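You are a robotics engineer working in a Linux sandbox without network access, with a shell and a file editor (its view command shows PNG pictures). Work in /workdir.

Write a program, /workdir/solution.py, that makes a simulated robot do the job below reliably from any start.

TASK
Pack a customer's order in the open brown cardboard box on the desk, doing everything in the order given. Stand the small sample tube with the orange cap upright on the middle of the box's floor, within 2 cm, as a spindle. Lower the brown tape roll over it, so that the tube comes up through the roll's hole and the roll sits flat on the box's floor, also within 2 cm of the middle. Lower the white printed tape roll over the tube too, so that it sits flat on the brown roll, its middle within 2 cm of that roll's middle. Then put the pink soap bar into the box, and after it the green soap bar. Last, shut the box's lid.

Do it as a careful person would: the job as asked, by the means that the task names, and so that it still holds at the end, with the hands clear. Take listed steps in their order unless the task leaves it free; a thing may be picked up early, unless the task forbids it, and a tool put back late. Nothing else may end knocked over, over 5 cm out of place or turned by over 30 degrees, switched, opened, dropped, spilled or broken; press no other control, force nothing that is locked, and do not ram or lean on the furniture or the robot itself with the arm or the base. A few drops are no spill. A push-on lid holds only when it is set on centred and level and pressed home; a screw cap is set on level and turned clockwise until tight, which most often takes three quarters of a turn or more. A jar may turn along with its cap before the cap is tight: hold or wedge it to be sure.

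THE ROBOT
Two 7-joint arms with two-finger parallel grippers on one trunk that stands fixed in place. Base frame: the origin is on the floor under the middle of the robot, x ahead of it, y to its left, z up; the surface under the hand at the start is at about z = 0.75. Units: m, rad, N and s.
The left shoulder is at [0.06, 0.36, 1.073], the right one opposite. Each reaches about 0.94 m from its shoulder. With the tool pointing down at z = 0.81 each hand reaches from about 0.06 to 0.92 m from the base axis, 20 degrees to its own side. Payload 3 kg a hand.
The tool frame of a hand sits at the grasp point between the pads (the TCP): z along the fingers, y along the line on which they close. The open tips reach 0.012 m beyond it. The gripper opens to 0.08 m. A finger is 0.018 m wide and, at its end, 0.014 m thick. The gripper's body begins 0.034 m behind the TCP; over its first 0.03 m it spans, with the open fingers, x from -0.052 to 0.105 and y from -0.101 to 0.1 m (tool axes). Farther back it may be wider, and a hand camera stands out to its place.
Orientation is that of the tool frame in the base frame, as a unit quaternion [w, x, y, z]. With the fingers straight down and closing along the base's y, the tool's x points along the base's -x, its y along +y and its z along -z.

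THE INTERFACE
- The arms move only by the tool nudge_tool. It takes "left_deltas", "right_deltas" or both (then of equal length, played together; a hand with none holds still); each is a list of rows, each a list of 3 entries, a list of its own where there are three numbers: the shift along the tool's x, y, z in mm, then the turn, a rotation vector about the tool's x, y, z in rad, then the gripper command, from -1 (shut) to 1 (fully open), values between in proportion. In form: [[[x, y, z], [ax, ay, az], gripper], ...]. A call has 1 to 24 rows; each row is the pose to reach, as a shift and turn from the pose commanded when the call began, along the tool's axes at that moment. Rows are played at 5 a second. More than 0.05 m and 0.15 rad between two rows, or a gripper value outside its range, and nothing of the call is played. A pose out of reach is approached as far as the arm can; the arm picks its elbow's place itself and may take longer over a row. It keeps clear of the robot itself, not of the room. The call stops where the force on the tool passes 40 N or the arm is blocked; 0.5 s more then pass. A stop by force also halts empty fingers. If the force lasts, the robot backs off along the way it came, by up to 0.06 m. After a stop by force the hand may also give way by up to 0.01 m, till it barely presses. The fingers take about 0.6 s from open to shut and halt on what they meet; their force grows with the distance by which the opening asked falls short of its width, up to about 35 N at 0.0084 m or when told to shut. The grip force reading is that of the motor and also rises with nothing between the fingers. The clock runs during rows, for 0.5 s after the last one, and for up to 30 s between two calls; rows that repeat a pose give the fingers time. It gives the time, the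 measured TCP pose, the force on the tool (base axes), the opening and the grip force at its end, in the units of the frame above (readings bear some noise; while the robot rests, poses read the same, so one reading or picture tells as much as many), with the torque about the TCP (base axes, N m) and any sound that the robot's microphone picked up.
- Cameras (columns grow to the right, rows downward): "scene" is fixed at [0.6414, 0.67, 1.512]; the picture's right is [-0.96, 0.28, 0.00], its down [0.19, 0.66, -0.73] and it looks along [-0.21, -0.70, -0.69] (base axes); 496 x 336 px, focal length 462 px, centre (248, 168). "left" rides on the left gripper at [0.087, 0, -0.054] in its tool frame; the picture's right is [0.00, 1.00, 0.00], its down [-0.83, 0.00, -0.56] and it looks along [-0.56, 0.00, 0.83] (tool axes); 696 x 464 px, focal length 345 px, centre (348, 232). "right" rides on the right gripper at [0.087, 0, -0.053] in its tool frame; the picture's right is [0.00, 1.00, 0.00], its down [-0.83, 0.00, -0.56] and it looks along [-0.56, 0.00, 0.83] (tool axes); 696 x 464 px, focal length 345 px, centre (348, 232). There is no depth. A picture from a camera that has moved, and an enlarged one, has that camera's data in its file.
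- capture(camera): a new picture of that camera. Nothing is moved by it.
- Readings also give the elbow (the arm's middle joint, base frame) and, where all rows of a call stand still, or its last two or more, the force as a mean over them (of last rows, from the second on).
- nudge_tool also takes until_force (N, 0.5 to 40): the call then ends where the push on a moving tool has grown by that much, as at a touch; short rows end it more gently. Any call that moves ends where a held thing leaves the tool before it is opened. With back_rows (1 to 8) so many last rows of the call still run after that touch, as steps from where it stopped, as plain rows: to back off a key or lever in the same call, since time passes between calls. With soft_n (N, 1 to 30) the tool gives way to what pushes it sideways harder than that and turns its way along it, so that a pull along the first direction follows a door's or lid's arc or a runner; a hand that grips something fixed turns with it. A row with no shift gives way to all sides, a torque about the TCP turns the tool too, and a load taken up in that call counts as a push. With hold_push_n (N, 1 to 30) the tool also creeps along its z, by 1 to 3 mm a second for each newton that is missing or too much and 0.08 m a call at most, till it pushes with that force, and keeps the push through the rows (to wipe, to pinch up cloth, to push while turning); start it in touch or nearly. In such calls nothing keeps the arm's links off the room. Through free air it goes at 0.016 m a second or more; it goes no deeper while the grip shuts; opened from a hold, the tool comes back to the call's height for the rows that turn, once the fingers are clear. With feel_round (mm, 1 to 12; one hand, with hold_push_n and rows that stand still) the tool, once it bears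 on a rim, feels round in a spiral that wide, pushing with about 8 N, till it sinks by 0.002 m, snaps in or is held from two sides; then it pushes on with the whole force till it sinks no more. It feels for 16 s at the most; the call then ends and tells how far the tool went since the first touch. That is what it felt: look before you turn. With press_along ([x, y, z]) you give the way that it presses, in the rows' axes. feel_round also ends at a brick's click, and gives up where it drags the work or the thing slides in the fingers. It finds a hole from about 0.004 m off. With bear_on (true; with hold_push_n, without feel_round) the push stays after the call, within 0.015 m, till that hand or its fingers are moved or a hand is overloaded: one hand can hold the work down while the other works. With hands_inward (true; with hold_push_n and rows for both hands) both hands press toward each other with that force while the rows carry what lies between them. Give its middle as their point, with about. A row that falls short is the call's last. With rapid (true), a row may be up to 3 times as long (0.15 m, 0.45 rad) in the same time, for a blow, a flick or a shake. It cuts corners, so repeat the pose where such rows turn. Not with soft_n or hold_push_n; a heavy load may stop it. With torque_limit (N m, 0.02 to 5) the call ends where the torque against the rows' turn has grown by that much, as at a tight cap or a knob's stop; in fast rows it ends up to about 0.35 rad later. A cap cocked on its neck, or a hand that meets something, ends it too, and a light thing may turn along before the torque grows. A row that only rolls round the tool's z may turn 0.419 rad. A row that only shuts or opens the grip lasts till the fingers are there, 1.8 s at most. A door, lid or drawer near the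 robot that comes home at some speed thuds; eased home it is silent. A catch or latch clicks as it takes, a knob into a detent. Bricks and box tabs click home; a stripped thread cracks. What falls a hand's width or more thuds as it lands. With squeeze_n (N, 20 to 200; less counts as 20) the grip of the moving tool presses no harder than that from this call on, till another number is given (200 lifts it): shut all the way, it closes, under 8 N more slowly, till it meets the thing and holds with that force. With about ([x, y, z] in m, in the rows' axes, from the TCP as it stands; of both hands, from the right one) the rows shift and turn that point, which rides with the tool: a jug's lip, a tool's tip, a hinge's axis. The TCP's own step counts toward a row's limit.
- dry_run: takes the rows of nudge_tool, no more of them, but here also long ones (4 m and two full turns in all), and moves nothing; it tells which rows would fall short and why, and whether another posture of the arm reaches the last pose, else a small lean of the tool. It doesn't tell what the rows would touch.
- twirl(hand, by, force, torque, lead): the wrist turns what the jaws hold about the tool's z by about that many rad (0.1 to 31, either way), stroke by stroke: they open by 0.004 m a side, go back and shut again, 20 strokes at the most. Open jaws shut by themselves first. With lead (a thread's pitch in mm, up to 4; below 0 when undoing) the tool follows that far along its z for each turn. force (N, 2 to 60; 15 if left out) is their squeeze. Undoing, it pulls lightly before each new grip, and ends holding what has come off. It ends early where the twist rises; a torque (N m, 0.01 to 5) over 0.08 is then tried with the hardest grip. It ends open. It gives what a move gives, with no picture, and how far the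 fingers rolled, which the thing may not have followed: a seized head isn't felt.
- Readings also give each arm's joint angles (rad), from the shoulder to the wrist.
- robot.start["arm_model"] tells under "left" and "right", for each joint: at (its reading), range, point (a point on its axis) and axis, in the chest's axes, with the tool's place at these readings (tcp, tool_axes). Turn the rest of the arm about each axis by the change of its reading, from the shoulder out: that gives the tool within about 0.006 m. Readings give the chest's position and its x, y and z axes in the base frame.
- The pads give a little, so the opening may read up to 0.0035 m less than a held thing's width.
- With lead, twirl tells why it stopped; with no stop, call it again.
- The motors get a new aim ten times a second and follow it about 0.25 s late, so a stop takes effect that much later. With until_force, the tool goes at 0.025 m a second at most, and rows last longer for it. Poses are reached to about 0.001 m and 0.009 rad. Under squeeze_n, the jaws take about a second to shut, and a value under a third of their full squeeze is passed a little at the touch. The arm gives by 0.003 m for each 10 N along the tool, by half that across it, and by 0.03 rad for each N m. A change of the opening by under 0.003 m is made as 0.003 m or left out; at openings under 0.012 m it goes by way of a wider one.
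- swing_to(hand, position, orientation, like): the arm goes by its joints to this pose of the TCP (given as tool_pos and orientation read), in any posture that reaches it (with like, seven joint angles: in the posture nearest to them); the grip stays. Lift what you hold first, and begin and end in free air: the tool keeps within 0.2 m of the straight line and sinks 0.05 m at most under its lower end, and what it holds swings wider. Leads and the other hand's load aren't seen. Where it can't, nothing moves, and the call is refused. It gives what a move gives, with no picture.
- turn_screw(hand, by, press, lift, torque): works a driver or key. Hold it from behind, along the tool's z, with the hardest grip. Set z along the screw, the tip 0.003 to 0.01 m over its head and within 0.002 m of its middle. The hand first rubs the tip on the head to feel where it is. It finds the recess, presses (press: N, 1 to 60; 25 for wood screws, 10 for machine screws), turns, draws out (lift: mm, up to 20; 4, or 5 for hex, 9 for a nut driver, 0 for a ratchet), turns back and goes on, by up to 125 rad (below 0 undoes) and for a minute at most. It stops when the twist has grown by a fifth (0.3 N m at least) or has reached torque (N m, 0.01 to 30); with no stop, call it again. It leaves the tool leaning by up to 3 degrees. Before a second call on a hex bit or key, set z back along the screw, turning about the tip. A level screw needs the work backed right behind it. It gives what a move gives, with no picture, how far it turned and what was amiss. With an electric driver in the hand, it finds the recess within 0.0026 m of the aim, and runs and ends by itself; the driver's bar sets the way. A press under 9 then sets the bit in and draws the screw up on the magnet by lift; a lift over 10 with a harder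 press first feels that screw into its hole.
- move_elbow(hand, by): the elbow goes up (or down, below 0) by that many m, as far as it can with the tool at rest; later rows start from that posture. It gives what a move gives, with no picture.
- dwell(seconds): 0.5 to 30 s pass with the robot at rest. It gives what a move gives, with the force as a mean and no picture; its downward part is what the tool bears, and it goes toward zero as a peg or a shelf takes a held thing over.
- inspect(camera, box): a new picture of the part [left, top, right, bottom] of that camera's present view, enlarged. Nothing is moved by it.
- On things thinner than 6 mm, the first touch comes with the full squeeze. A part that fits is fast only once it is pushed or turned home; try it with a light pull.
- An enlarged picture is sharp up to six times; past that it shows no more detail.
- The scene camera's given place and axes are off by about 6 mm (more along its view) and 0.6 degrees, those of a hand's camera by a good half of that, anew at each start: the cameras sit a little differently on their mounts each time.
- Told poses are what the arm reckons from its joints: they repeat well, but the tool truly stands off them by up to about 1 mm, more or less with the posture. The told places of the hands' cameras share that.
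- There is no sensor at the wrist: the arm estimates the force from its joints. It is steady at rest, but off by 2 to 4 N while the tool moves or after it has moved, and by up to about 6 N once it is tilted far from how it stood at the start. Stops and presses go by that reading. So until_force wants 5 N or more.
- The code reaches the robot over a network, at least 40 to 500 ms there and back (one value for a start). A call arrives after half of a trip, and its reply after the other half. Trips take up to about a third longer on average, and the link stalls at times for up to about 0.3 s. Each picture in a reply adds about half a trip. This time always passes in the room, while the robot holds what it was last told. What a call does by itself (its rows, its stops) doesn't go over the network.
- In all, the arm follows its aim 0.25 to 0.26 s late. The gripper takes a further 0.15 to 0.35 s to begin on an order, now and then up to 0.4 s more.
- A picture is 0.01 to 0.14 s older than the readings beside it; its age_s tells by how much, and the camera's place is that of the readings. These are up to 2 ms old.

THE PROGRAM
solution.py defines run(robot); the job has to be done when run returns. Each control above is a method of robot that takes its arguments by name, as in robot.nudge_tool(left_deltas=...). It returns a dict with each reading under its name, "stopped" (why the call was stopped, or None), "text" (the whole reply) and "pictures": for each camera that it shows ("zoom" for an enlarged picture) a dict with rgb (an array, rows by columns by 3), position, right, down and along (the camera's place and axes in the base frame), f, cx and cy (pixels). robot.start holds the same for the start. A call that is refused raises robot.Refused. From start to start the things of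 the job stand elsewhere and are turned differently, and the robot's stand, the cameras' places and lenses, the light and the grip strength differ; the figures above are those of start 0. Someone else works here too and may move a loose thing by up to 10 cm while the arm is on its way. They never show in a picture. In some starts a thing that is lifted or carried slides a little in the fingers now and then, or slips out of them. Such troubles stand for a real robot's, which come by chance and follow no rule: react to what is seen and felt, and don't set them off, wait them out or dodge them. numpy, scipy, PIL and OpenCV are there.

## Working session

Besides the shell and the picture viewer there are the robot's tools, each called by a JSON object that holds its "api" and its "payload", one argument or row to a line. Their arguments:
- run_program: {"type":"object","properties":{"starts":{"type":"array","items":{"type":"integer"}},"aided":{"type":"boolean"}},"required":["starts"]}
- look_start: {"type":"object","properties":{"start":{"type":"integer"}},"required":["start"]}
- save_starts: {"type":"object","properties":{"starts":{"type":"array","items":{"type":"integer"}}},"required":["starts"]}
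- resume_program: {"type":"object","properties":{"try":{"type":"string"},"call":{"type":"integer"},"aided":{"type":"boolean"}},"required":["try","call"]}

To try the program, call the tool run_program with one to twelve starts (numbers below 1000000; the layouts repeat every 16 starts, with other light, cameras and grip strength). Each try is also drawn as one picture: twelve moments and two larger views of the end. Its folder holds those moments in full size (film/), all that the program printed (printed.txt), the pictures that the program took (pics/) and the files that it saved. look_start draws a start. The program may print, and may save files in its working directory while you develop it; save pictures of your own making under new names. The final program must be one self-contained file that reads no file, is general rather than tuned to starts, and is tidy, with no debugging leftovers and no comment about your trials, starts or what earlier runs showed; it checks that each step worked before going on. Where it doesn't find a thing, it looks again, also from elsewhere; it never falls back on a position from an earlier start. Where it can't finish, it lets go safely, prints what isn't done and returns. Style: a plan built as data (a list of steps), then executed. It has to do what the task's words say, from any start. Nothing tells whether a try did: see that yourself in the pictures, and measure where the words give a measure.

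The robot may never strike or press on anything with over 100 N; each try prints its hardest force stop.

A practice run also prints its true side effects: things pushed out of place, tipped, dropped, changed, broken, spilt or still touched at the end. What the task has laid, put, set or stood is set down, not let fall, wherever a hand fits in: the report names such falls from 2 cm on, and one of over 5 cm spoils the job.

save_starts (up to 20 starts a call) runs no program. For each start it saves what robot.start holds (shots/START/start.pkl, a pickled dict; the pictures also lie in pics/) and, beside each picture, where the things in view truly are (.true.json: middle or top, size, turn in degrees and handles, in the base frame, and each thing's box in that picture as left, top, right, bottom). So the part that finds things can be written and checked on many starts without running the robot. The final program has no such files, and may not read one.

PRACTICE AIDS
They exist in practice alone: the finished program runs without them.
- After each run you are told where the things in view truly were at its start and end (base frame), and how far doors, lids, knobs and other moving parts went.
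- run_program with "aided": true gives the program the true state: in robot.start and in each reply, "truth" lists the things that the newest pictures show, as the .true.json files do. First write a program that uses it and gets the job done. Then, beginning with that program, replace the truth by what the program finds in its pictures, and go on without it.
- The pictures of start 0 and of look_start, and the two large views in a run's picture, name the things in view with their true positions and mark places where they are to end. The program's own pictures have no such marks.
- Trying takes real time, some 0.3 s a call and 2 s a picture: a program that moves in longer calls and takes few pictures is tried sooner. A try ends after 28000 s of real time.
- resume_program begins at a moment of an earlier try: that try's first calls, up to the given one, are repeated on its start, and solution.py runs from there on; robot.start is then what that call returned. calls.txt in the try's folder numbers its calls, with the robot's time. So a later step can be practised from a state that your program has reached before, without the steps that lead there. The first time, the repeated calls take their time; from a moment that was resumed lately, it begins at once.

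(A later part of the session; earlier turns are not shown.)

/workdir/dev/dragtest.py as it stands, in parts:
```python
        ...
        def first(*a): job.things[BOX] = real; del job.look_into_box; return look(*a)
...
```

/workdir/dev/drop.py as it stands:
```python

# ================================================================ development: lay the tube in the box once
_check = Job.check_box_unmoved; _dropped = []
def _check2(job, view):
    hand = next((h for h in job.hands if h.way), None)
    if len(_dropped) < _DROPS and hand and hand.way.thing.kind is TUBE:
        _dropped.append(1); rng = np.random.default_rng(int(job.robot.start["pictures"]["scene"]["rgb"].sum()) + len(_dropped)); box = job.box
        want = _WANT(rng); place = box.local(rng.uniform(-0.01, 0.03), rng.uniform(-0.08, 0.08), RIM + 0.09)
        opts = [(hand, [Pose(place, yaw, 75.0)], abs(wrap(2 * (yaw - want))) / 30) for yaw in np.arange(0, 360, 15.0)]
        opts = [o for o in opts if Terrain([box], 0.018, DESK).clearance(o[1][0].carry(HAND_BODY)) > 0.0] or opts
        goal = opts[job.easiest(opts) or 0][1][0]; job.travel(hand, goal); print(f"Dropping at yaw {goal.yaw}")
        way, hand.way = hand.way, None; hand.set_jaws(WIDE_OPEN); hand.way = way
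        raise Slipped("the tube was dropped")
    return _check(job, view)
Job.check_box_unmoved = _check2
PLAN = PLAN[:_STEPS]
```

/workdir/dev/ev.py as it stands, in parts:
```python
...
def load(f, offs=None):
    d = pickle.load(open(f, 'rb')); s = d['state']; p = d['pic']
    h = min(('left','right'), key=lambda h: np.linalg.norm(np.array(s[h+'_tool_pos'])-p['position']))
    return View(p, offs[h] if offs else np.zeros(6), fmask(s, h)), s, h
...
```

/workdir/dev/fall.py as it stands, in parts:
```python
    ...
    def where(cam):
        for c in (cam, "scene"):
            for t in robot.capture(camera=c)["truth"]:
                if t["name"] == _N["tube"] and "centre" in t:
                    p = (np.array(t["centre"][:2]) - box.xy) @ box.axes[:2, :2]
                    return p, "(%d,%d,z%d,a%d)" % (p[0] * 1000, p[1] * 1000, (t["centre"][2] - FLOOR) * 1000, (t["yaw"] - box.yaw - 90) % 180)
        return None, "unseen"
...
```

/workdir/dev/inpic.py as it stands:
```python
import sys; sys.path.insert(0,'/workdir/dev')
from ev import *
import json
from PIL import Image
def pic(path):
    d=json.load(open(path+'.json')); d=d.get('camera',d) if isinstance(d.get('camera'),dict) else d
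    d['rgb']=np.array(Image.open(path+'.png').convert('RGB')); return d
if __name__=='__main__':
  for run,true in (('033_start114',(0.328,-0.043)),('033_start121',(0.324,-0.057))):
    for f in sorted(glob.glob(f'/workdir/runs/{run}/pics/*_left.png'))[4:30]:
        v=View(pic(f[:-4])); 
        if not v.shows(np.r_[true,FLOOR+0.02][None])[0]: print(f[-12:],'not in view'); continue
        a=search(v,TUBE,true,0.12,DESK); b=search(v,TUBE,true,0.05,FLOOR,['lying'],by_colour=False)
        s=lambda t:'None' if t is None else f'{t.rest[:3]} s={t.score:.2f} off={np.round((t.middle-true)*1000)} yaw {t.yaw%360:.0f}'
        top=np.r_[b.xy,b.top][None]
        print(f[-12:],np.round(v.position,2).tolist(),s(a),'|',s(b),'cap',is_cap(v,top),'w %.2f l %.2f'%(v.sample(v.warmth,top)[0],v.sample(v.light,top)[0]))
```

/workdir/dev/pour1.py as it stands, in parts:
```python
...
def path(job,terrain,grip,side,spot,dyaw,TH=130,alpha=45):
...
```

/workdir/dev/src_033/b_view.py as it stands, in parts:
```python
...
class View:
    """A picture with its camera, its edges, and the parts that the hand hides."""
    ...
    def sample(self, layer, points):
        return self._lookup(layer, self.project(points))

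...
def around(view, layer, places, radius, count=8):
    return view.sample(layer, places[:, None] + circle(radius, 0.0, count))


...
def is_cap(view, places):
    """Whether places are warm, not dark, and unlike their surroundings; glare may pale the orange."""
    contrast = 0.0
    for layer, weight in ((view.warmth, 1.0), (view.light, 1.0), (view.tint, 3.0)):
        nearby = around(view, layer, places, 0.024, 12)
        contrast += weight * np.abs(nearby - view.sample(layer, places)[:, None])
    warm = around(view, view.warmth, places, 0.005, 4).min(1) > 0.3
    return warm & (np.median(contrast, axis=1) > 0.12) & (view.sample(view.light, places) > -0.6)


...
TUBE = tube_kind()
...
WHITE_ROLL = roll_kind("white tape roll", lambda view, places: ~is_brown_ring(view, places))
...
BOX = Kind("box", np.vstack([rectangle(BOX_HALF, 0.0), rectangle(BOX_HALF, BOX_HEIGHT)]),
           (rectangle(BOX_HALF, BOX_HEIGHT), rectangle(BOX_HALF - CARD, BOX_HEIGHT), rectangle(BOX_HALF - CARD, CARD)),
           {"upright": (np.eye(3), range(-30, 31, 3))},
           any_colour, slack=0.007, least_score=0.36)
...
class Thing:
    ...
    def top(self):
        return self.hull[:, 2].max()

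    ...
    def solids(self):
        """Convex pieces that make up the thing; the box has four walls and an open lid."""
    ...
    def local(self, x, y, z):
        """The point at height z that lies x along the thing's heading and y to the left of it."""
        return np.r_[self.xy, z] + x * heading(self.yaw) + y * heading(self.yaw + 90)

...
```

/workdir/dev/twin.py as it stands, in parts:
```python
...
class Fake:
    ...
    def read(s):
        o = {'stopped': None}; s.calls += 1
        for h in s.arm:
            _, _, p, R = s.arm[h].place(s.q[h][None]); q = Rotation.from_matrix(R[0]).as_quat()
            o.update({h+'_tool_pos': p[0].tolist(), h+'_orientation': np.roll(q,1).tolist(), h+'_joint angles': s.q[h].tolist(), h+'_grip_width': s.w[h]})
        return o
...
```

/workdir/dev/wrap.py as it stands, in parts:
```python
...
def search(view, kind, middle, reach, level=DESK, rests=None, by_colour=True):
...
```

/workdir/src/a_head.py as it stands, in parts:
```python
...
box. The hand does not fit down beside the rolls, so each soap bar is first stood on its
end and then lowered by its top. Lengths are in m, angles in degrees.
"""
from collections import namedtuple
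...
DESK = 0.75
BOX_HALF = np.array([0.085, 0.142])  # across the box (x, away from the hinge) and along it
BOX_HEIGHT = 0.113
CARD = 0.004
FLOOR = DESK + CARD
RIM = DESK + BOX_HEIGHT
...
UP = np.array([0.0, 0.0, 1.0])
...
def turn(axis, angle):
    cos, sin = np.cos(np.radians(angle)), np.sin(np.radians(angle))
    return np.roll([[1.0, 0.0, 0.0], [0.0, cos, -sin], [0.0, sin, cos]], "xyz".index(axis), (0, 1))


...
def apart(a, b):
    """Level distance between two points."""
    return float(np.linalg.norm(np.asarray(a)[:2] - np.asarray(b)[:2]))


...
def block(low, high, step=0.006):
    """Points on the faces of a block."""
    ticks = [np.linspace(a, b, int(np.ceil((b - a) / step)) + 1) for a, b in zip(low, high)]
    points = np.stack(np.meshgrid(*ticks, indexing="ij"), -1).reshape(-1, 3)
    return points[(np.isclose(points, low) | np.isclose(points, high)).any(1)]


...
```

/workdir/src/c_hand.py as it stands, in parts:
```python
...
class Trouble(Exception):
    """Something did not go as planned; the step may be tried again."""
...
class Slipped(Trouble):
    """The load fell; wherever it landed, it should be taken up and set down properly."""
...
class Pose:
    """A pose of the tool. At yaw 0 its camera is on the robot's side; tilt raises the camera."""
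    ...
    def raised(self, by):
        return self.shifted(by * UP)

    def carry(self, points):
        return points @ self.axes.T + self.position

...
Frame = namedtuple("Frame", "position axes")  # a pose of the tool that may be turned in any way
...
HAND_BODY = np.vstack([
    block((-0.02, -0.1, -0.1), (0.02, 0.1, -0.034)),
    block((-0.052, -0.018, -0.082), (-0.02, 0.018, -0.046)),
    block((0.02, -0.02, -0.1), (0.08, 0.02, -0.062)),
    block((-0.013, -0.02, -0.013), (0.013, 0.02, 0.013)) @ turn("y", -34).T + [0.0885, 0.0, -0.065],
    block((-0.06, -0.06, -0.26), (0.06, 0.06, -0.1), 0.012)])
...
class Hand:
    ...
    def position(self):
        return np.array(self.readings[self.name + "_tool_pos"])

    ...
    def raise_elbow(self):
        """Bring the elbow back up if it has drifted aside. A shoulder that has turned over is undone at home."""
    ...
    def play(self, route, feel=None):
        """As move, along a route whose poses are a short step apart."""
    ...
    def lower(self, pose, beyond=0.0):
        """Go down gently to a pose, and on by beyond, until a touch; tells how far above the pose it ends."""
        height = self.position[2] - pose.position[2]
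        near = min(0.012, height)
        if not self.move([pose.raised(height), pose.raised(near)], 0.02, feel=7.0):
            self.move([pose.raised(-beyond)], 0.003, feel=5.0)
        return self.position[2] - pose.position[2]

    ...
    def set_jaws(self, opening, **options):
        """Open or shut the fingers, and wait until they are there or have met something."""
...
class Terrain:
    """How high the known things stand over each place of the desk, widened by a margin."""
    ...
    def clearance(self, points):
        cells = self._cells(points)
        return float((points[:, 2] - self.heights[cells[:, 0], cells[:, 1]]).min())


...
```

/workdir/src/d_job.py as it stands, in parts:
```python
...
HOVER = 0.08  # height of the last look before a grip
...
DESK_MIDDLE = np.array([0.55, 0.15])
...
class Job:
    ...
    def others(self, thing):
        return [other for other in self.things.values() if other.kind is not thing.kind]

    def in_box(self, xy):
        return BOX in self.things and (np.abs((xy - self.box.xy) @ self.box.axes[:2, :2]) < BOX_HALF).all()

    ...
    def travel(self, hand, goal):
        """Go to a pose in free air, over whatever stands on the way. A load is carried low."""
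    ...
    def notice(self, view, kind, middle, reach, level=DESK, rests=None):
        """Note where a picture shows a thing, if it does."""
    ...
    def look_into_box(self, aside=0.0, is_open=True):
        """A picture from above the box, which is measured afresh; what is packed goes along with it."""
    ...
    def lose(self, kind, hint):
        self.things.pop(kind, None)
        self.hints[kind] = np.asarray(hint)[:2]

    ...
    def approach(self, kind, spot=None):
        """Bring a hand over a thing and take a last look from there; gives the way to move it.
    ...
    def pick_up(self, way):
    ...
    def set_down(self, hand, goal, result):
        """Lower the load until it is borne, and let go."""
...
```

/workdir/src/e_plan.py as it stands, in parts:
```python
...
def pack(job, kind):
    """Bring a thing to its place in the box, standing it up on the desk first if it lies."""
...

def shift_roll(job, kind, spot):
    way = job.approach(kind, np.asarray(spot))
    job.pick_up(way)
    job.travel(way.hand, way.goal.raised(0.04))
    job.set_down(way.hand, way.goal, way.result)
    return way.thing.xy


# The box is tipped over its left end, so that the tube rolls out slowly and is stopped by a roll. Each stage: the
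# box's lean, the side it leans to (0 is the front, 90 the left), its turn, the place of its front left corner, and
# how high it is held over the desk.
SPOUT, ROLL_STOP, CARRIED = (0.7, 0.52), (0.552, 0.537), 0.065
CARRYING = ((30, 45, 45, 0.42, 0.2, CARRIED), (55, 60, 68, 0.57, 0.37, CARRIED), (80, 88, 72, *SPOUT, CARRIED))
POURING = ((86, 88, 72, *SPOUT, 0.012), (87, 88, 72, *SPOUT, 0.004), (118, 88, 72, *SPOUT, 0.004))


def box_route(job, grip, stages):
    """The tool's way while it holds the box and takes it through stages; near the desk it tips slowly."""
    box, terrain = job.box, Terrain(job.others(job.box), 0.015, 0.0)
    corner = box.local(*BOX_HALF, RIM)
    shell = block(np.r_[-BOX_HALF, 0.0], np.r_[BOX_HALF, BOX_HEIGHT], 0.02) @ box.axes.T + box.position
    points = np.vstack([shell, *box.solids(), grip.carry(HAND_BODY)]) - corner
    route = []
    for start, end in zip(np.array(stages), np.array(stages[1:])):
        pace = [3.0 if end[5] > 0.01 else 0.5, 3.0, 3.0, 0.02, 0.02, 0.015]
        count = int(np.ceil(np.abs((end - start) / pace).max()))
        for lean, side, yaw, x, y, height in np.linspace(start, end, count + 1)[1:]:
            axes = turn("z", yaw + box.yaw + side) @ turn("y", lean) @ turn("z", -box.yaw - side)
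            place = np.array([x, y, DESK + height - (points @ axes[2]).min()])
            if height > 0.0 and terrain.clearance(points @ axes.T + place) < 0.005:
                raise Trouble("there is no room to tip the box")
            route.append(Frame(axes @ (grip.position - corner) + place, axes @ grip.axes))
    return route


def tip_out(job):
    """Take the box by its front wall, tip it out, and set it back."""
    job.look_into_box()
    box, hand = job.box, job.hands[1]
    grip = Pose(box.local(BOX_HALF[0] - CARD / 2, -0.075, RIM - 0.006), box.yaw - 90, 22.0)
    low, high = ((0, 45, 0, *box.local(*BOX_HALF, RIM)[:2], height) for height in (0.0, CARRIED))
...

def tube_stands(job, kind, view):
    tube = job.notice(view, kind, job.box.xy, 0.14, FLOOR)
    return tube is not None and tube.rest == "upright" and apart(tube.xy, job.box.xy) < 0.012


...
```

```bash
cd /workdir && python3 - <<'E'
p='src/e_plan.py'; s=open(p).read()
old=s[s.index("def shift_roll("):s.index("def tube_stands(")]
new='''def shift_roll(job, kind, spot):
    """Move a roll to a spot on the desk; gives the place that it came from."""
    way = job.approach(kind, np.asarray(spot))
    job.pick_up(way)
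    job.travel(way.hand, way.goal.raised(0.04))
    job.set_down(way.hand, way.goal, way.result)
    return way.thing.xy


# The box is tipped over its left end, so that the tube rolls out slowly and is stopped by a roll. Each stage: the
# box's lean, the side it leans to (0 is the front, 90 the left), its turn, the place of its front left corner, and
# how high it is held over the desk.
SPOUT, ROLL_STOP, CARRIED = (0.7, 0.52), (0.552, 0.537), 0.065
CARRYING = ((30, 45, 45, 0.42, 0.2, CARRIED), (55, 60, 68, 0.57, 0.37, CARRIED), (80, 88, 72, *SPOUT, CARRIED))
POURING = ((86, 88, 72, *SPOUT, 0.012), (87, 88, 72, *SPOUT, 0.004), (118, 88, 72, *SPOUT, 0.004))


def box_route(job, grip, stages):
    """The tool's way while it holds the box and takes it through stages; near the desk it tips slowly."""
    box, terrain = job.box, Terrain(job.others(job.box), 0.015, 0.0)
    corner = box.local(*BOX_HALF, RIM)
    shell = block(np.r_[-BOX_HALF, 0.0], np.r_[BOX_HALF, BOX_HEIGHT], 0.02) @ box.axes.T + box.position
    points = np.vstack([shell, *box.solids(), grip.carry(HAND_BODY)]) - corner
    route = []
    for start, end in zip(np.array(stages), np.array(stages[1:])):
        pace = [3.0 if end[5] > 0.01 else 0.5, 3.0, 3.0, 0.02, 0.02, 0.015]
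        count = int(np.ceil(np.abs((end - start) / pace).max()))
        for lean, side, yaw, x, y, height in np.linspace(start, end, count + 1)[1:]:
            axes = turn("z", yaw + box.yaw + side) @ turn("y", lean) @ turn("z", -box.yaw - side)
            place = np.array([x, y, DESK + height - (points @ axes[2]).min()])
            if height > 0.0 and terrain.clearance(points @ axes.T + place) < 0.005:
                raise Trouble("there is no room to tip the box")
            route.append(Frame(axes @ (grip.position - corner) + place, axes @ grip.axes))
    return route


def tip_out(job):
    """Take the box by its front wall, tip it out, and set it back."""
    job.look_into_box()
    box, hand = job.box, job.hands[1]
    grip = Pose(box.local(BOX_HALF[0] - CARD / 2, -0.075, RIM - 0.006), box.yaw - 90, 22.0)
    low, high = ((0, 45, 0, *box.local(*BOX_HALF, RIM)[:2], height) for height in (0.0, CARRIED))
    there = box_route(job, grip, [low, high, *CARRYING, *POURING])
    back = box_route(job, grip, [POURING[-1], (*POURING[-1][:5], CARRIED), *CARRYING[::-1], high])
    hand.opening = 0.03
    job.travel(hand, grip.raised(HOVER))
    hand.raise_elbow()
    try:
        if hand.lower(grip) > 0.004:
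            raise Trouble("the fingers did not get round the box's wall")
        hand.set_jaws(0.0, squeeze_n=200.0)
        if hand.width < CARD / 2:
            raise Trouble("the fingers missed the box's wall")
        try:
            hand.play(there + there[-1:] * 5 + back)
        except Blocked:
            if hand.width < CARD / 2:
                raise Slipped("the box slipped out of the fingers") from None
            gaps = [apart(at.position, hand.position) + np.linalg.norm(at.axes - hand.axes) for at in there]
            hand.play(there[np.argmin(gaps)::-1])
        hand.lower(grip)
    finally:
        hand.set_jaws(0.03)
        lift = hand.position + HOVER * UP
        hand.play([Frame(place, hand.axes) for place in np.linspace(hand.position, lift, 3)[1:]])


def pack_tube(job, kind):
    """The hand does not reach the box's floor, so a tube that has fallen there is tipped out first."""
    try:
        pack(job, kind)
    except OutOfReach:
        place = job.things[kind].xy if kind in job.things else job.hints.get(kind, DESK_MIDDLE)
        is_in_box = job.in_box(place, 0.0 if kind in job.things else 0.08)
        if not is_in_box or any(job.things[other].level > DESK for other in job.things if other is not kind):
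            raise
        job.lose(kind, place)
        spot = shift_roll(job, WHITE_ROLL, ROLL_STOP)
        try:
            tip_out(job)
        finally:
            shift_roll(job, WHITE_ROLL, spot)
        if not job.notice(job.look_into_box(), kind, job.box.xy, 0.16, FLOOR):
            job.lose(kind, np.add(SPOUT, ROLL_STOP) / 2)
        pack(job, kind)


'''
s=s.replace(old,new); open(p,'w').write(s)
p='src/d_job.py'; s=open(p).read()
s=s.replace('''    def in_box(self, xy):
        return BOX in self.things and (np.abs((xy - self.box.xy) @ self.box.axes[:2, :2]) < BOX_HALF).all()''','''    def in_box(self, xy, margin=0.0):
        return BOX in self.things and (np.abs((xy - self.box.xy) @ self.box.axes[:2, :2]) < BOX_HALF + margin).all()''')
open(p,'w').write(s)
E
./build.sh; cat dev/ev.py | head -60; python3 dev/inpic.py 2>&1 | grep -v "not in view" | cut -c1-200 | head -40
```

```text
1499 solution.py
import pickle, glob, sys, time, os
exec(''.join(open(f).read() for f in sorted(glob.glob('/workdir/src/*.py'))))
np.set_printoptions(precision=1, suppress=True, linewidth=200)
def q2R(q): return Rotation.from_quat([q[1], q[2], q[3], q[0]]).as_matrix()
def fmask(s, h):
    p, R, w = np.array(s[h+'_tool_pos']), q2R(s[h+'_orientation']), s[h+'_grip_width']/2
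    out = []
    for side in (1, -1):
        out.append(np.array([[x, side*(w+y), z] for x in (-0.0105, 0.0105) for y, z in ((0, 0.012), (0.015, 0.012), (0.026, -0.02), (0.026, -0.034), (0, -0.034))]) @ R.T + p)
    return out
def load(f, offs=None):
    d = pickle.load(open(f, 'rb')); s = d['state']; p = d['pic']
    h = min(('left','right'), key=lambda h: np.linalg.norm(np.array(s[h+'_tool_pos'])-p['position']))
    return View(p, offs[h] if offs else np.zeros(6), fmask(s, h)), s, h
def truth(s, kind):
    T = [t for t in s['truth'] if 'centre' in t]
    n = {'tube':'emulsion sample tube','brown tape roll':'brown tape roll','white tape roll':'printed tape roll','box':'toner box'}.get(kind.name)
    if n: r = [t for t in T if t['name']==n]
    else:
        r = [t for t in T if 'soap' in t['name']]; r = [r[0 if kind is PINK_SOAP else 1]] if len(r)==2 else [t for t in r if (t['centre'][1]>0.03)==(kind is PINK_SOAP)]
    return r[0] if r else None
def draw(view, things, name):
    im = cv2.resize(view.told['rgb'][..., ::-1], None, fx=2, fy=2)
    for e in view.edges[::2]: im[int(e[1]*2+1)%im.shape[0], int(e[0]*2+1)%im.shape[1]] = (255, 100, 0)
    for t in things:
        if t is None: continue
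        P, T = t.outline(view, 72); w, _ = view.match(P, T, 1.3)
        for q, a in zip(view.project(P), w): cv2.circle(im, (int(q[0]*2+1), int(q[1]*2+1)), 2, (0, 255, 0) if a > 0.4 else (0, 0, 255), -1)
    cv2.imwrite(name, im)
def desc(f, s, kind):
    t = truth(s, kind)
    if f is None: return 'None'
    if t is None: return f'{f.rest} s={f.score:.2f} (no truth)'
    dy = (f.yaw-(t['yaw']-(90 if kind is BOX else 0))+90) % 180-90
    return f"{f.rest[:3]} s={f.score:.2f} {(f.xy-t['centre'][:2])*1000}" + (f' {dy:.1f}' if kind in (BOX, PINK_SOAP, GREEN_SOAP) else '')
038_left.png [0.27, -0.1, 1.11] lyi s=0.43 off=[-6. -7.] yaw 242 | lyi s=0.72 off=[-3. -0.] yaw 61 cap [False] w 2.21 l -0.61
042_left.png [0.25, -0.1, 1.05] lyi s=0.61 off=[-1.  1.] yaw 62 | lyi s=0.67 off=[-2.  0.] yaw 61 cap [ True] w 2.26 l -0.54
046_left.png [0.27, -0.1, 1.11] lyi s=0.43 off=[-4.  1.] yaw 69 | lyi s=0.74 off=[-3. -0.] yaw 61 cap [False] w 2.17 l -0.65
050_left.png [0.27, -0.08, 1.11] lyi s=0.44 off=[-4.  1.] yaw 69 | lyi s=0.75 off=[-3. -1.] yaw 61 cap [False] w 2.19 l -0.68
054_left.png [0.31, -0.02, 1.05] lyi s=0.44 off=[-10. -14.] yaw 61 | lyi s=0.72 off=[-3. -1.] yaw 61 cap [False] w 2.14 l -0.83
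066_left.png [0.47, -0.14, 1.05] upr s=0.35 off=[25. 84.] yaw 0 | lyi s=0.25 off=[-31. -74.] yaw 93 cap [False] w 0.95 l -0.48
088_left.png [0.29, 0.17, 1.05] upr s=0.29 off=[33. 74.] yaw 0 | lyi s=0.27 off=[ -7. -78.] yaw 97 cap [ True] w 0.78 l -0.49
092_left.png [0.26, -0.08, 1.05] lyi s=0.65 off=[-0.  2.] yaw 60 | lyi s=0.73 off=[-1.  1.] yaw 61 cap [ True] w 2.19 l -0.48
096_left.png [0.27, -0.1, 1.11] lyi s=0.44 off=[-4.  1.] yaw 68 | lyi s=0.73 off=[-3.  0.] yaw 61 cap [ True] w 2.26 l -0.59
100_left.png [0.27, -0.08, 1.11] lyi s=0.40 off=[-7. -8.] yaw 242 | lyi s=0.75 off=[-3. -1.] yaw 61 cap [False] w 2.12 l -0.71
103_left.png [0.31, -0.02, 1.05] upr s=0.35 off=[-19. -11.] yaw 0 | lyi s=0.72 off=[-4. -1.] yaw 61 cap [False] w 2.15 l -0.82
114_left.png [0.47, -0.14, 1.05] upr s=0.37 off=[21. 90.] yaw 0 | lyi s=0.23 off=[-2. 83.] yaw 283 cap [ True] w 0.77 l -0.35
039_left.png [0.3, -0.1, 1.11] upr s=0.25 off=[-65.  57.] yaw 0 | lyi s=0.51 off=[ 47. -44.] yaw 87 cap [False] w 1.50 l -1.04
044_left.png [0.42, -0.06, 1.05] upr s=0.21 off=[ -5. -16.] yaw 0 | lyi s=0.26 off=[37.  1.] yaw 109 cap [False] w 1.23 l -0.99
066_left.png [0.3, -0.1, 1.11] lyi s=0.70 off=[ 1. -1.] yaw 73 | lyi s=0.71 off=[ 1. -2.] yaw 73 cap [ True] w 1.13 l 0.26
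070_left.png [0.27, -0.1, 1.05] lyi s=0.70 off=[ 2. -1.] yaw 72 | lyi s=0.71 off=[ 1. -2.] yaw 72 cap [ True] w 1.16 l 0.37
074_left.png [0.3, -0.1, 1.11] lyi s=0.71 off=[ 1. -1.] yaw 73 | lyi s=0.71 off=[ 1. -1.] yaw 73 cap [ True] w 1.22 l 0.25
078_left.png [0.3, -0.08, 1.11] lyi s=0.69 off=[ 1. -1.] yaw 73 | lyi s=0.69 off=[ 1. -2.] yaw 73 cap [ True] w 1.12 l 0.22
082_left.png [0.3, -0.03, 1.05] lyi s=0.62 off=[ 1. -2.] yaw 73 | lyi s=0.66 off=[ 0. -2.] yaw 73 cap [ True] w 1.22 l 0.14
086_left.png [0.29, -0.1, 1.11] lyi s=0.73 off=[ 1. -1.] yaw 73 | lyi s=0.72 off=[ 1. -1.] yaw 73 cap [ True] w 1.25 l 0.26
090_left.png [0.3, -0.08, 1.11] lyi s=0.67 off=[ 1. -1.] yaw 73 | lyi s=0.67 off=[ 1. -2.] yaw 73 cap [ True] w 1.14 l 0.21
094_left.png [0.29, -0.03, 1.05] lyi s=0.62 off=[ 1. -2.] yaw 73 | lyi s=0.66 off=[ 0. -2.] yaw 73 cap [ True] w 1.15 l 0.14
098_left.png [0.3, -0.1, 1.11] lyi s=0.72 off=[ 1. -1.] yaw 73 | lyi s=0.71 off=[ 1. -1.] yaw 73 cap [ True] w 1.23 l 0.26
102_left.png [0.3, -0.08, 1.11] lyi s=0.68 off=[ 1. -2.] yaw 73 | lyi s=0.69 off=[ 1. -2.] yaw 73 cap [ True] w 1.13 l 0.21
105_left.png [0.3, -0.03, 1.05] lyi s=0.62 off=[ 1. -2.] yaw 73 | lyi s=0.67 off=[ 0. -2.] yaw 73 cap [ True] w 1.23 l 0.13
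109_left.png [0.3, -0.1, 1.11] lyi s=0.71 off=[ 1. -1.] yaw 73 | lyi s=0.70 off=[ 1. -2.] yaw 73 cap [ True] w 1.16 l 0.26
113_left.png [0.3, -0.08, 1.11] lyi s=0.69 off=[ 1. -1.] yaw 73 | lyi s=0.70 off=[ 1. -2.] yaw 73 cap [ True] w 1.10 l 0.21
116_left.png [0.3, -0.03, 1.05] lyi s=0.63 off=[ 1. -2.] yaw 72 | lyi s=0.68 off=[ 0. -2.] yaw 73 cap [ True] w 1.16 l 0.13
120_left.png [0.3, -0.1, 1.11] lyi s=0.72 off=[ 1. -1.] yaw 73 | lyi s=0.71 off=[ 1. -2.] yaw 73 cap [ True] w 1.16 l 0.26
124_left.png [0.3, -0.08, 1.11] lyi s=0.69 off=[ 1. -2.] yaw 73 | lyi s=0.69 off=[ 1. -2.] yaw 73 cap [ True] w 1.16 l 0.21
127_left.png [0.3, -0.03, 1.05] lyi s=0.63 off=[ 1. -2.] yaw 73 | lyi s=0.66 off=[ 0. -2.] yaw 73 cap [ True] w 1.13 l 0.14
131_left.png [0.3, -0.1, 1.11] lyi s=0.71 off=[ 1. -1.] yaw 73 | lyi s=0.70 off=[ 1. -1.] yaw 73 cap [ True] w 1.26 l 0.25
134_left.png [0.3, -0.08, 1.11] lyi s=0.68 off=[ 1. -2.] yaw 73 | lyi s=0.69 off=[ 1. -2.] yaw 73 cap [ True] w 1.21 l 0.21
```

```bash
cd /workdir && cat > dev/gate2.py <<'E'
import sys; sys.path.insert(0,'/workdir/dev')
import ev
from ev import *
from inpic import pic
def cap2(view, places):
    contrast = 0.0
    for layer, weight in ((view.warmth, 1.0), (view.light, 1.0), (view.tint, 3.0)):
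        nearby = around(view, layer, places, 0.024, 12)
        contrast += weight * np.abs(nearby - view.sample(layer, places)[:, None])
    warmth = around(view, view.warmth, places, 0.005, 4).min(1)
    glows = warmth > np.median(around(view, view.warmth, places, 0.024, 12), axis=1) + 0.4
    return (warmth > 0.3) & (np.median(contrast, axis=1) > 0.12) & (view.sample(view.light, places) > -0.6 - 0.35 * glows)
def both(v, mid, reach, level=DESK):
    out=[]
    for c in (is_cap, cap2):
        object.__setattr__(TUBE,'colour',c); out.append(search(v,TUBE,mid,reach,level))
    return out
s=lambda t:'None' if t is None else f'{t.rest[:3]} s={t.score:.2f} {np.round(t.middle,3).tolist()}'
for f in sorted(glob.glob('/workdir/runs/033_start114/pics/*_left.png'))[4:20]:
    v=View(pic(f[:-4])); a,b=both(v,(0.328,-0.043),0.25); print(f[-12:],s(a),'|',s(b))
fs=sorted(glob.glob('/workdir/runs/0[23]*/v*.pkl')); print(len(fs)); rng=np.random.default_rng(0); n=0
for f in rng.permutation(fs)[:160]:
    d=pickle.load(open(f,'rb')); v=View(d['pic'],d['offset'],d['hidden'])
    mid=v.position+v.axes[2]*(DESK-v.position[2])/v.axes[2][2]
    a,b=both(v,mid[:2],0.25); n+=1
    if (b and b.score>0.36) and (not a or b.score>a.score+0.02): print(f[-28:],s(a),'|',s(b))
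print(n)
E
time python3 dev/gate2.py
```

```text
Still running in the background as job /tmp/bash_jobs.1000/6ac01b3f7266 (pid 11571).
```

```bash
sleep 60; cat /tmp/bash_jobs.1000/6ac01b3f7266/stdout; cat /tmp/bash_jobs.1000/6ac01b3f7266/stderr | tail; ps aux | grep gate2 | head -3
```

```text
agent    11598  0.0  0.0   4320  2668 ?        S    17:06   0:00 grep gate2
```

```bash
cat /tmp/bash_jobs.1000/6ac01b3f7266/stdout; cat /tmp/bash_jobs.1000/6ac01b3f7266/stderr | tail
```

```text
038_left.png upr s=0.31 [0.211, 0.049] | lyi s=0.67 [0.326, -0.042]
042_left.png lyi s=0.61 [0.327, -0.042] | lyi s=0.61 [0.327, -0.042]
046_left.png upr s=0.30 [0.211, 0.049] | lyi s=0.70 [0.326, -0.042]
050_left.png upr s=0.29 [0.212, 0.046] | lyi s=0.69 [0.326, -0.043]
054_left.png lyi s=0.44 [0.318, -0.057] | lyi s=0.60 [0.325, -0.044]
058_left.png upr s=0.26 [0.462, 0.13] | upr s=0.26 [0.462, 0.13]
062_left.png upr s=0.00 [0.486, -0.074] | upr s=0.00 [0.486, -0.074]
066_left.png upr s=0.35 [0.353, 0.041] | upr s=0.35 [0.353, 0.041]
070_left.png upr s=0.40 [0.342, 0.03] | upr s=0.40 [0.342, 0.03]
074_left.png lyi s=0.00 [0.407, 0.224] | lyi s=0.00 [0.407, 0.224]
077_left.png lyi s=0.00 [0.46, 0.191] | lyi s=0.00 [0.46, 0.191]
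081_left.png None | None
084_left.png upr s=0.14 [0.399, 0.148] | upr s=0.14 [0.399, 0.148]
088_left.png upr s=0.30 [0.189, 0.01] | upr s=0.30 [0.189, 0.01]
092_left.png lyi s=0.65 [0.328, -0.041] | lyi s=0.65 [0.328, -0.041]
096_left.png upr s=0.30 [0.211, 0.049] | lyi s=0.68 [0.326, -0.042]
469
160

real	18m24.870s
user	18m21.465s
sys	0m1.920s
```

```bash
cd /workdir && python3 - <<'E'
p='src/b_view.py'; s=open(p).read()
s=s.replace('''    """Whether places are warm, not dark, and unlike their surroundings; glare may pale the orange."""''','''    """Whether places are warm and unlike their surroundings. Glare may pale the orange; in shade it must stand out."""''')
s=s.replace('''    warm = around(view, view.warmth, places, 0.005, 4).min(1) > 0.3
    return warm & (np.median(contrast, axis=1) > 0.12) & (view.sample(view.light, places) > -0.6)
''','''    warmth = around(view, view.warmth, places, 0.005, 4).min(1)
    stands_out = warmth > np.median(around(view, view.warmth, places, 0.024, 12), axis=1) + 0.4
    is_lit = view.sample(view.light, places) > np.where(stands_out, -0.95, -0.6)
    return (warmth > 0.3) & (np.median(contrast, axis=1) > 0.12) & is_lit
''')
open(p,'w').write(s)
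p='src/a_head.py'; s=open(p).read()
s=s.replace('''end and then lowered by its top. Lengths are in m, angles in degrees.
''','''end and then lowered by its top. A thing that slips is looked for and taken up again; a
tube that has fallen into the box is tipped out first. Lengths are in m, angles in degrees.
''')
open(p,'w').write(s)
E
./build.sh dev >/dev/null; awk 'length>120' src/*.py; { echo '_DROPS=1; _STEPS=1; _WANT=lambda r: r.uniform(55,125)'; cat dev/drop.py; } >> solution.py
```

```text
(no output)
```

{"api": "run_program", "payload": {
  "starts": [2,5,6,7,8,9],
  "aided": true
}}

```text
start 2: the program ran to its end; ended at 378 s after 135 calls; force stops 0; side effects: test tube was dropped, not set down; emulsion sample tube was let fall 16 cm into its place; picture: runs/044_start2/film.png
truly, at the start (base frame, m): emulsion sample tube middle [0.457, 0.075, 0.788], turned 124.0 degrees; toner box top [0.288, -0.098, 0.754], turned 92.0 degrees; brown tape roll middle [0.629, -0.08, 0.774], turned 2.0 degrees; printed tape roll middle [0.496, 0.195, 0.774], turned 176.0 degrees; unstamped soap bar middle [0.729, 0.145, 0.762], turned 2.0 degrees; toner box middle [0.288, -0.098, 0.806], turned 92.0 degrees; unstamped soap bar middle [0.745, -0.089, 0.762], turned 112.0 degrees; toner box lid middle [0.157, -0.102, 0.94], turned to 120.0 degrees (shut 0.0, open 130.0)
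truly, at the end (base frame, m): emulsion sample tube middle [0.29, -0.097, 0.791], turned -15.0 degrees; toner box top [0.288, -0.098, 0.754], turned 92.0 degrees; brown tape roll middle [0.629, -0.08, 0.774], turned 2.0 degrees; printed tape roll middle [0.497, 0.195, 0.774], turned 174.0 degrees; unstamped soap bar middle [0.729, 0.145, 0.762], turned 2.0 degrees; toner box middle [0.288, -0.098, 0.806], turned 92.0 degrees; unstamped soap bar middle [0.745, -0.089, 0.762], turned 112.0 degrees; toner box lid middle [0.157, -0.104, 0.94], turned to 120.1 degrees (shut 0.0, open 130.0); large white wrapping sheet middle [0.622, 0.455, 0.75], its own corners [[0.766, 0.069, 0.75], [0.836, 0.806, 0.75], [0.478, 0.84, 0.751], [0.407, 0.104, 0.75]], 100% lying open
truly, parts that move: toner box lid turns from 0 (shut) to 130 (open) degrees: 120 at the start, 120 to 120.1 on the way, 120.1 at the end; top desk pedestal drawer slides from 0 (shut) to 425 (open) mm: 0 at the start, 0 to 0 on the way, 0 at the end
Dropping at yaw 60.0
Trouble with 'stand the tube on the middle of the box's floor': the tube was dropped.
END done=1 t=377 cpu=77

start 5: the program ran to its end; ended at 913 s after 419 calls; force stops 0; side effects: test tube was dropped, not set down; picture: runs/044_start5/film.png
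truly, at the start (base frame, m): emulsion sample tube middle [0.469, -0.086, 0.788], turned -175.0 degrees; toner box top [0.336, -0.139, 0.754], turned 93.0 degrees; brown tape roll middle [0.58, -0.032, 0.774], turned 126.0 degrees; printed tape roll middle [0.51, 0.329, 0.774], turned -153.0 degrees; unstamped soap bar middle [0.726, 0.083, 0.762], turned 121.0 degrees; toner box middle [0.336, -0.139, 0.806], turned 93.0 degrees; unstamped soap bar middle [0.733, -0.032, 0.762], turned 46.0 degrees; toner box lid middle [0.205, -0.146, 0.94], turned to 120.0 degrees (shut 0.0, open 130.0)
truly, at the end (base frame, m): toner box top [0.336, -0.137, 0.754], turned 93.0 degrees; brown tape roll middle [0.58, -0.032, 0.774], turned 126.0 degrees; printed tape roll middle [0.514, 0.328, 0.774], turned -147.0 degrees; unstamped soap bar middle [0.726, 0.083, 0.762], turned 121.0 degrees; toner box middle [0.336, -0.137, 0.806], turned 93.0 degrees; unstamped soap bar middle [0.733, -0.032, 0.762], turned 46.0 degrees; toner box lid middle [0.205, -0.145, 0.94], turned to 120.2 degrees (shut 0.0, open 130.0); large white wrapping sheet middle [0.622, 0.455, 0.75], its own corners [[0.766, 0.07, 0.75], [0.837, 0.806, 0.75], [0.478, 0.841, 0.751], [0.407, 0.104, 0.75]], 100% lying open
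truly, parts that move: toner box lid turns from 0 (shut) to 130 (open) degrees: 120 at the start, 120 to 120.2 on the way, 120.2 at the end
Dropping at yaw 60.0
Trouble with 'stand the tube on the middle of the box's floor': the tube was dropped.
Trouble with 'stand the tube on the middle of the box's floor': the tube is not to be seen.
Trouble with 'stand the tube on the middle of the box's floor': the tube is not to be seen.
Trouble with 'stand the tube on the middle of the box's floor': the tube is not to be seen.
Trouble with 'stand the tube on the middle of the box's floor': the tube is not to be seen.
Trouble with 'stand the tube on the middle of the box's floor': the tube is not to be seen.
Trouble with 'stand the tube on the middle of the box's floor': the tube is not to be seen.
Trouble with 'stand the tube on the middle of the box's floor': the tube is not to be seen.
Not done: stand the tube on the middle of the box's floor.
END done=0 t=912 cpu=409

start 6: the program ran to its end; ended at 353 s after 139 calls; force stops 0; side effects: none; picture: runs/044_start6/film.png
truly, at the start (base frame, m): emulsion sample tube middle [0.447, -0.019, 0.788], turned -106.0 degrees; toner box top [0.288, -0.098, 0.754], turned 92.0 degrees; brown tape roll middle [0.565, -0.033, 0.774], turned 30.0 degrees; printed tape roll middle [0.544, 0.261, 0.774], turned -14.0 degrees; unstamped soap bar middle [0.705, 0.079, 0.762], turned -93.0 degrees; toner box middle [0.288, -0.098, 0.806], turned 92.0 degrees; unstamped soap bar middle [0.707, -0.083, 0.762], turned 6.0 degrees; toner box lid middle [0.157, -0.102, 0.94], turned to 120.0 degrees (shut 0.0, open 130.0)
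truly, at the end (base frame, m): emulsion sample tube middle [0.286, -0.098, 0.791], turned -163.0 degrees; toner box top [0.289, -0.098, 0.754], turned 92.0 degrees; brown tape roll middle [0.565, -0.033, 0.774], turned 30.0 degrees; printed tape roll middle [0.549, 0.261, 0.774], turned -27.0 degrees; unstamped soap bar middle [0.705, 0.079, 0.762], turned -93.0 degrees; toner box middle [0.289, -0.098, 0.806], turned 92.0 degrees; unstamped soap bar middle [0.707, -0.083, 0.762], turned 6.0 degrees; toner box lid middle [0.158, -0.103, 0.94], turned to 120.2 degrees (shut 0.0, open 130.0); large white wrapping sheet middle [0.622, 0.455, 0.75], its own corners [[0.766, 0.07, 0.75], [0.836, 0.806, 0.75], [0.478, 0.841, 0.751], [0.407, 0.104, 0.75]], 100% lying open
truly, parts that move: toner box lid turns from 0 (shut) to 130 (open) degrees: 120 at the start, 120 to 120.2 on the way, 120.2 at the end
Dropping at yaw 330.0
Trouble with 'stand the tube on the middle of the box's floor': the tube was dropped.
END done=1 t=353 cpu=88

start 7: the program ran to its end; ended at 408 s after 152 calls; force stops 0; side effects: none; picture: runs/044_start7/film.png
truly, at the start (base frame, m): emulsion sample tube middle [0.575, 0.075, 0.788], turned -162.0 degrees; brown tape roll middle [0.57, -0.034, 0.774], turned 15.0 degrees; printed tape roll middle [0.526, 0.305, 0.774], turned -89.0 degrees; unstamped soap bar middle [0.713, 0.086, 0.762], turned 110.0 degrees; toner box middle [0.317, -0.053, 0.806], turned 88.0 degrees; unstamped soap bar middle [0.741, -0.047, 0.762], turned 59.0 degrees; toner box lid middle [0.186, -0.049, 0.94], turned to 120.0 degrees (shut 0.0, open 130.0)
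truly, at the end (base frame, m): emulsion sample tube middle [0.319, -0.054, 0.791], turned -47.0 degrees; brown tape roll middle [0.57, -0.034, 0.774], turned 15.0 degrees; printed tape roll middle [0.526, 0.305, 0.774], turned -87.0 degrees; unstamped soap bar middle [0.713, 0.086, 0.762], turned 110.0 degrees; toner box middle [0.321, -0.053, 0.806], turned 88.0 degrees; unstamped soap bar middle [0.741, -0.047, 0.762], turned 59.0 degrees; toner box lid middle [0.189, -0.049, 0.94], turned to 120.1 degrees (shut 0.0, open 130.0); large white wrapping sheet middle [0.622, 0.455, 0.75], its own corners [[0.766, 0.07, 0.75], [0.837, 0.806, 0.75], [0.478, 0.841, 0.751], [0.407, 0.104, 0.75]], 100% lying open
truly, parts that move: toner box lid turns from 0 (shut) to 130 (open) degrees: 120 at the start, 120 to 120.2 on the way, 120.1 at the end
Dropping at yaw 300.0
Trouble with 'stand the tube on the middle of the box's floor': the tube was dropped.
END done=1 t=407 cpu=104

start 8: the program ran to its end; ended at 326 s after 138 calls; force stops 0; side effects: test tube was dropped, not set down; emulsion sample tube was let fall 16 cm into its place; picture: runs/044_start8/film.png
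truly, at the start (base frame, m): emulsion sample tube middle [0.556, 0.038, 0.788], turned -134.0 degrees; toner box top [0.288, -0.098, 0.754], turned 92.0 degrees; brown tape roll middle [0.522, -0.078, 0.774], turned 51.0 degrees; printed tape roll middle [0.517, 0.299, 0.774], turned -66.0 degrees; unstamped soap bar middle [0.687, 0.123, 0.762], turned -78.0 degrees; toner box middle [0.288, -0.098, 0.806], turned 92.0 degrees; unstamped soap bar middle [0.677, -0.073, 0.762], turned -45.0 degrees; toner box lid middle [0.157, -0.102, 0.94], turned to 120.0 degrees (shut 0.0, open 130.0)
truly, at the end (base frame, m): emulsion sample tube middle [0.292, -0.098, 0.791], turned 12.0 degrees; toner box top [0.29, -0.098, 0.754], turned 92.0 degrees; brown tape roll middle [0.522, -0.078, 0.774], turned 51.0 degrees; printed tape roll middle [0.517, 0.3, 0.774], turned -66.0 degrees; unstamped soap bar middle [0.687, 0.123, 0.762], turned -78.0 degrees; toner box middle [0.29, -0.098, 0.806], turned 92.0 degrees; unstamped soap bar middle [0.677, -0.073, 0.762], turned -45.0 degrees; toner box lid middle [0.159, -0.102, 0.94], turned to 119.9 degrees (shut 0.0, open 130.0); large white wrapping sheet middle [0.622, 0.455, 0.75], its own corners [[0.765, 0.07, 0.75], [0.837, 0.806, 0.75], [0.479, 0.841, 0.751], [0.407, 0.104, 0.75]], 100% lying open
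truly, parts that move: toner box lid turns from 0 (shut) to 130 (open) degrees: 120 at the start, 119.8 to 120.1 on the way, 119.9 at the end
Dropping at yaw 285.0
Trouble with 'stand the tube on the middle of the box's floor': the tube was dropped.
END done=1 t=326 cpu=83

start 9: the program ran to its end; ended at 334 s after 138 calls; force stops 0; side effects: test tube was dropped, not set down; emulsion sample tube was let fall 16 cm into its place; picture: runs/044_start9/film.png
truly, at the start (base frame, m): emulsion sample tube middle [0.454, -0.057, 0.788], turned 136.0 degrees; brown tape roll middle [0.572, -0.04, 0.774], turned 7.0 degrees; printed tape roll middle [0.548, 0.325, 0.774], turned -7.0 degrees; unstamped soap bar middle [0.546, 0.145, 0.762], turned 160.0 degrees; toner box middle [0.311, -0.102, 0.806], turned 87.0 degrees; unstamped soap bar middle [0.729, -0.089, 0.762], turned 126.0 degrees; toner box lid middle [0.18, -0.095, 0.94], turned to 120.0 degrees (shut 0.0, open 130.0)
truly, at the end (base frame, m): emulsion sample tube middle [0.312, -0.102, 0.791], turned 10.0 degrees; brown tape roll middle [0.572, -0.04, 0.774], turned 7.0 degrees; printed tape roll middle [0.548, 0.324, 0.774], turned -10.0 degrees; unstamped soap bar middle [0.546, 0.145, 0.762], turned 160.0 degrees; toner box middle [0.311, -0.102, 0.806], turned 87.0 degrees; unstamped soap bar middle [0.729, -0.089, 0.762], turned 126.0 degrees; toner box lid middle [0.18, -0.096, 0.94], turned to 120.1 degrees (shut 0.0, open 130.0); large white wrapping sheet middle [0.622, 0.455, 0.75], its own corners [[0.766, 0.07, 0.75], [0.837, 0.806, 0.75], [0.478, 0.841, 0.751], [0.407, 0.104, 0.75]], 100% lying open
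truly, parts that move: toner box lid turns from 0 (shut) to 130 (open) degrees: 120 at the start, 120 to 120.1 on the way, 120.1 at the end; top desk pedestal drawer slides from 0 (shut) to 425 (open) mm: 0 at the start, 0 to 0 on the way, 0 at the end
Dropping at yaw 255.0
Trouble with 'stand the tube on the middle of the box's floor': the tube was dropped.
END done=1 t=334 cpu=82
```

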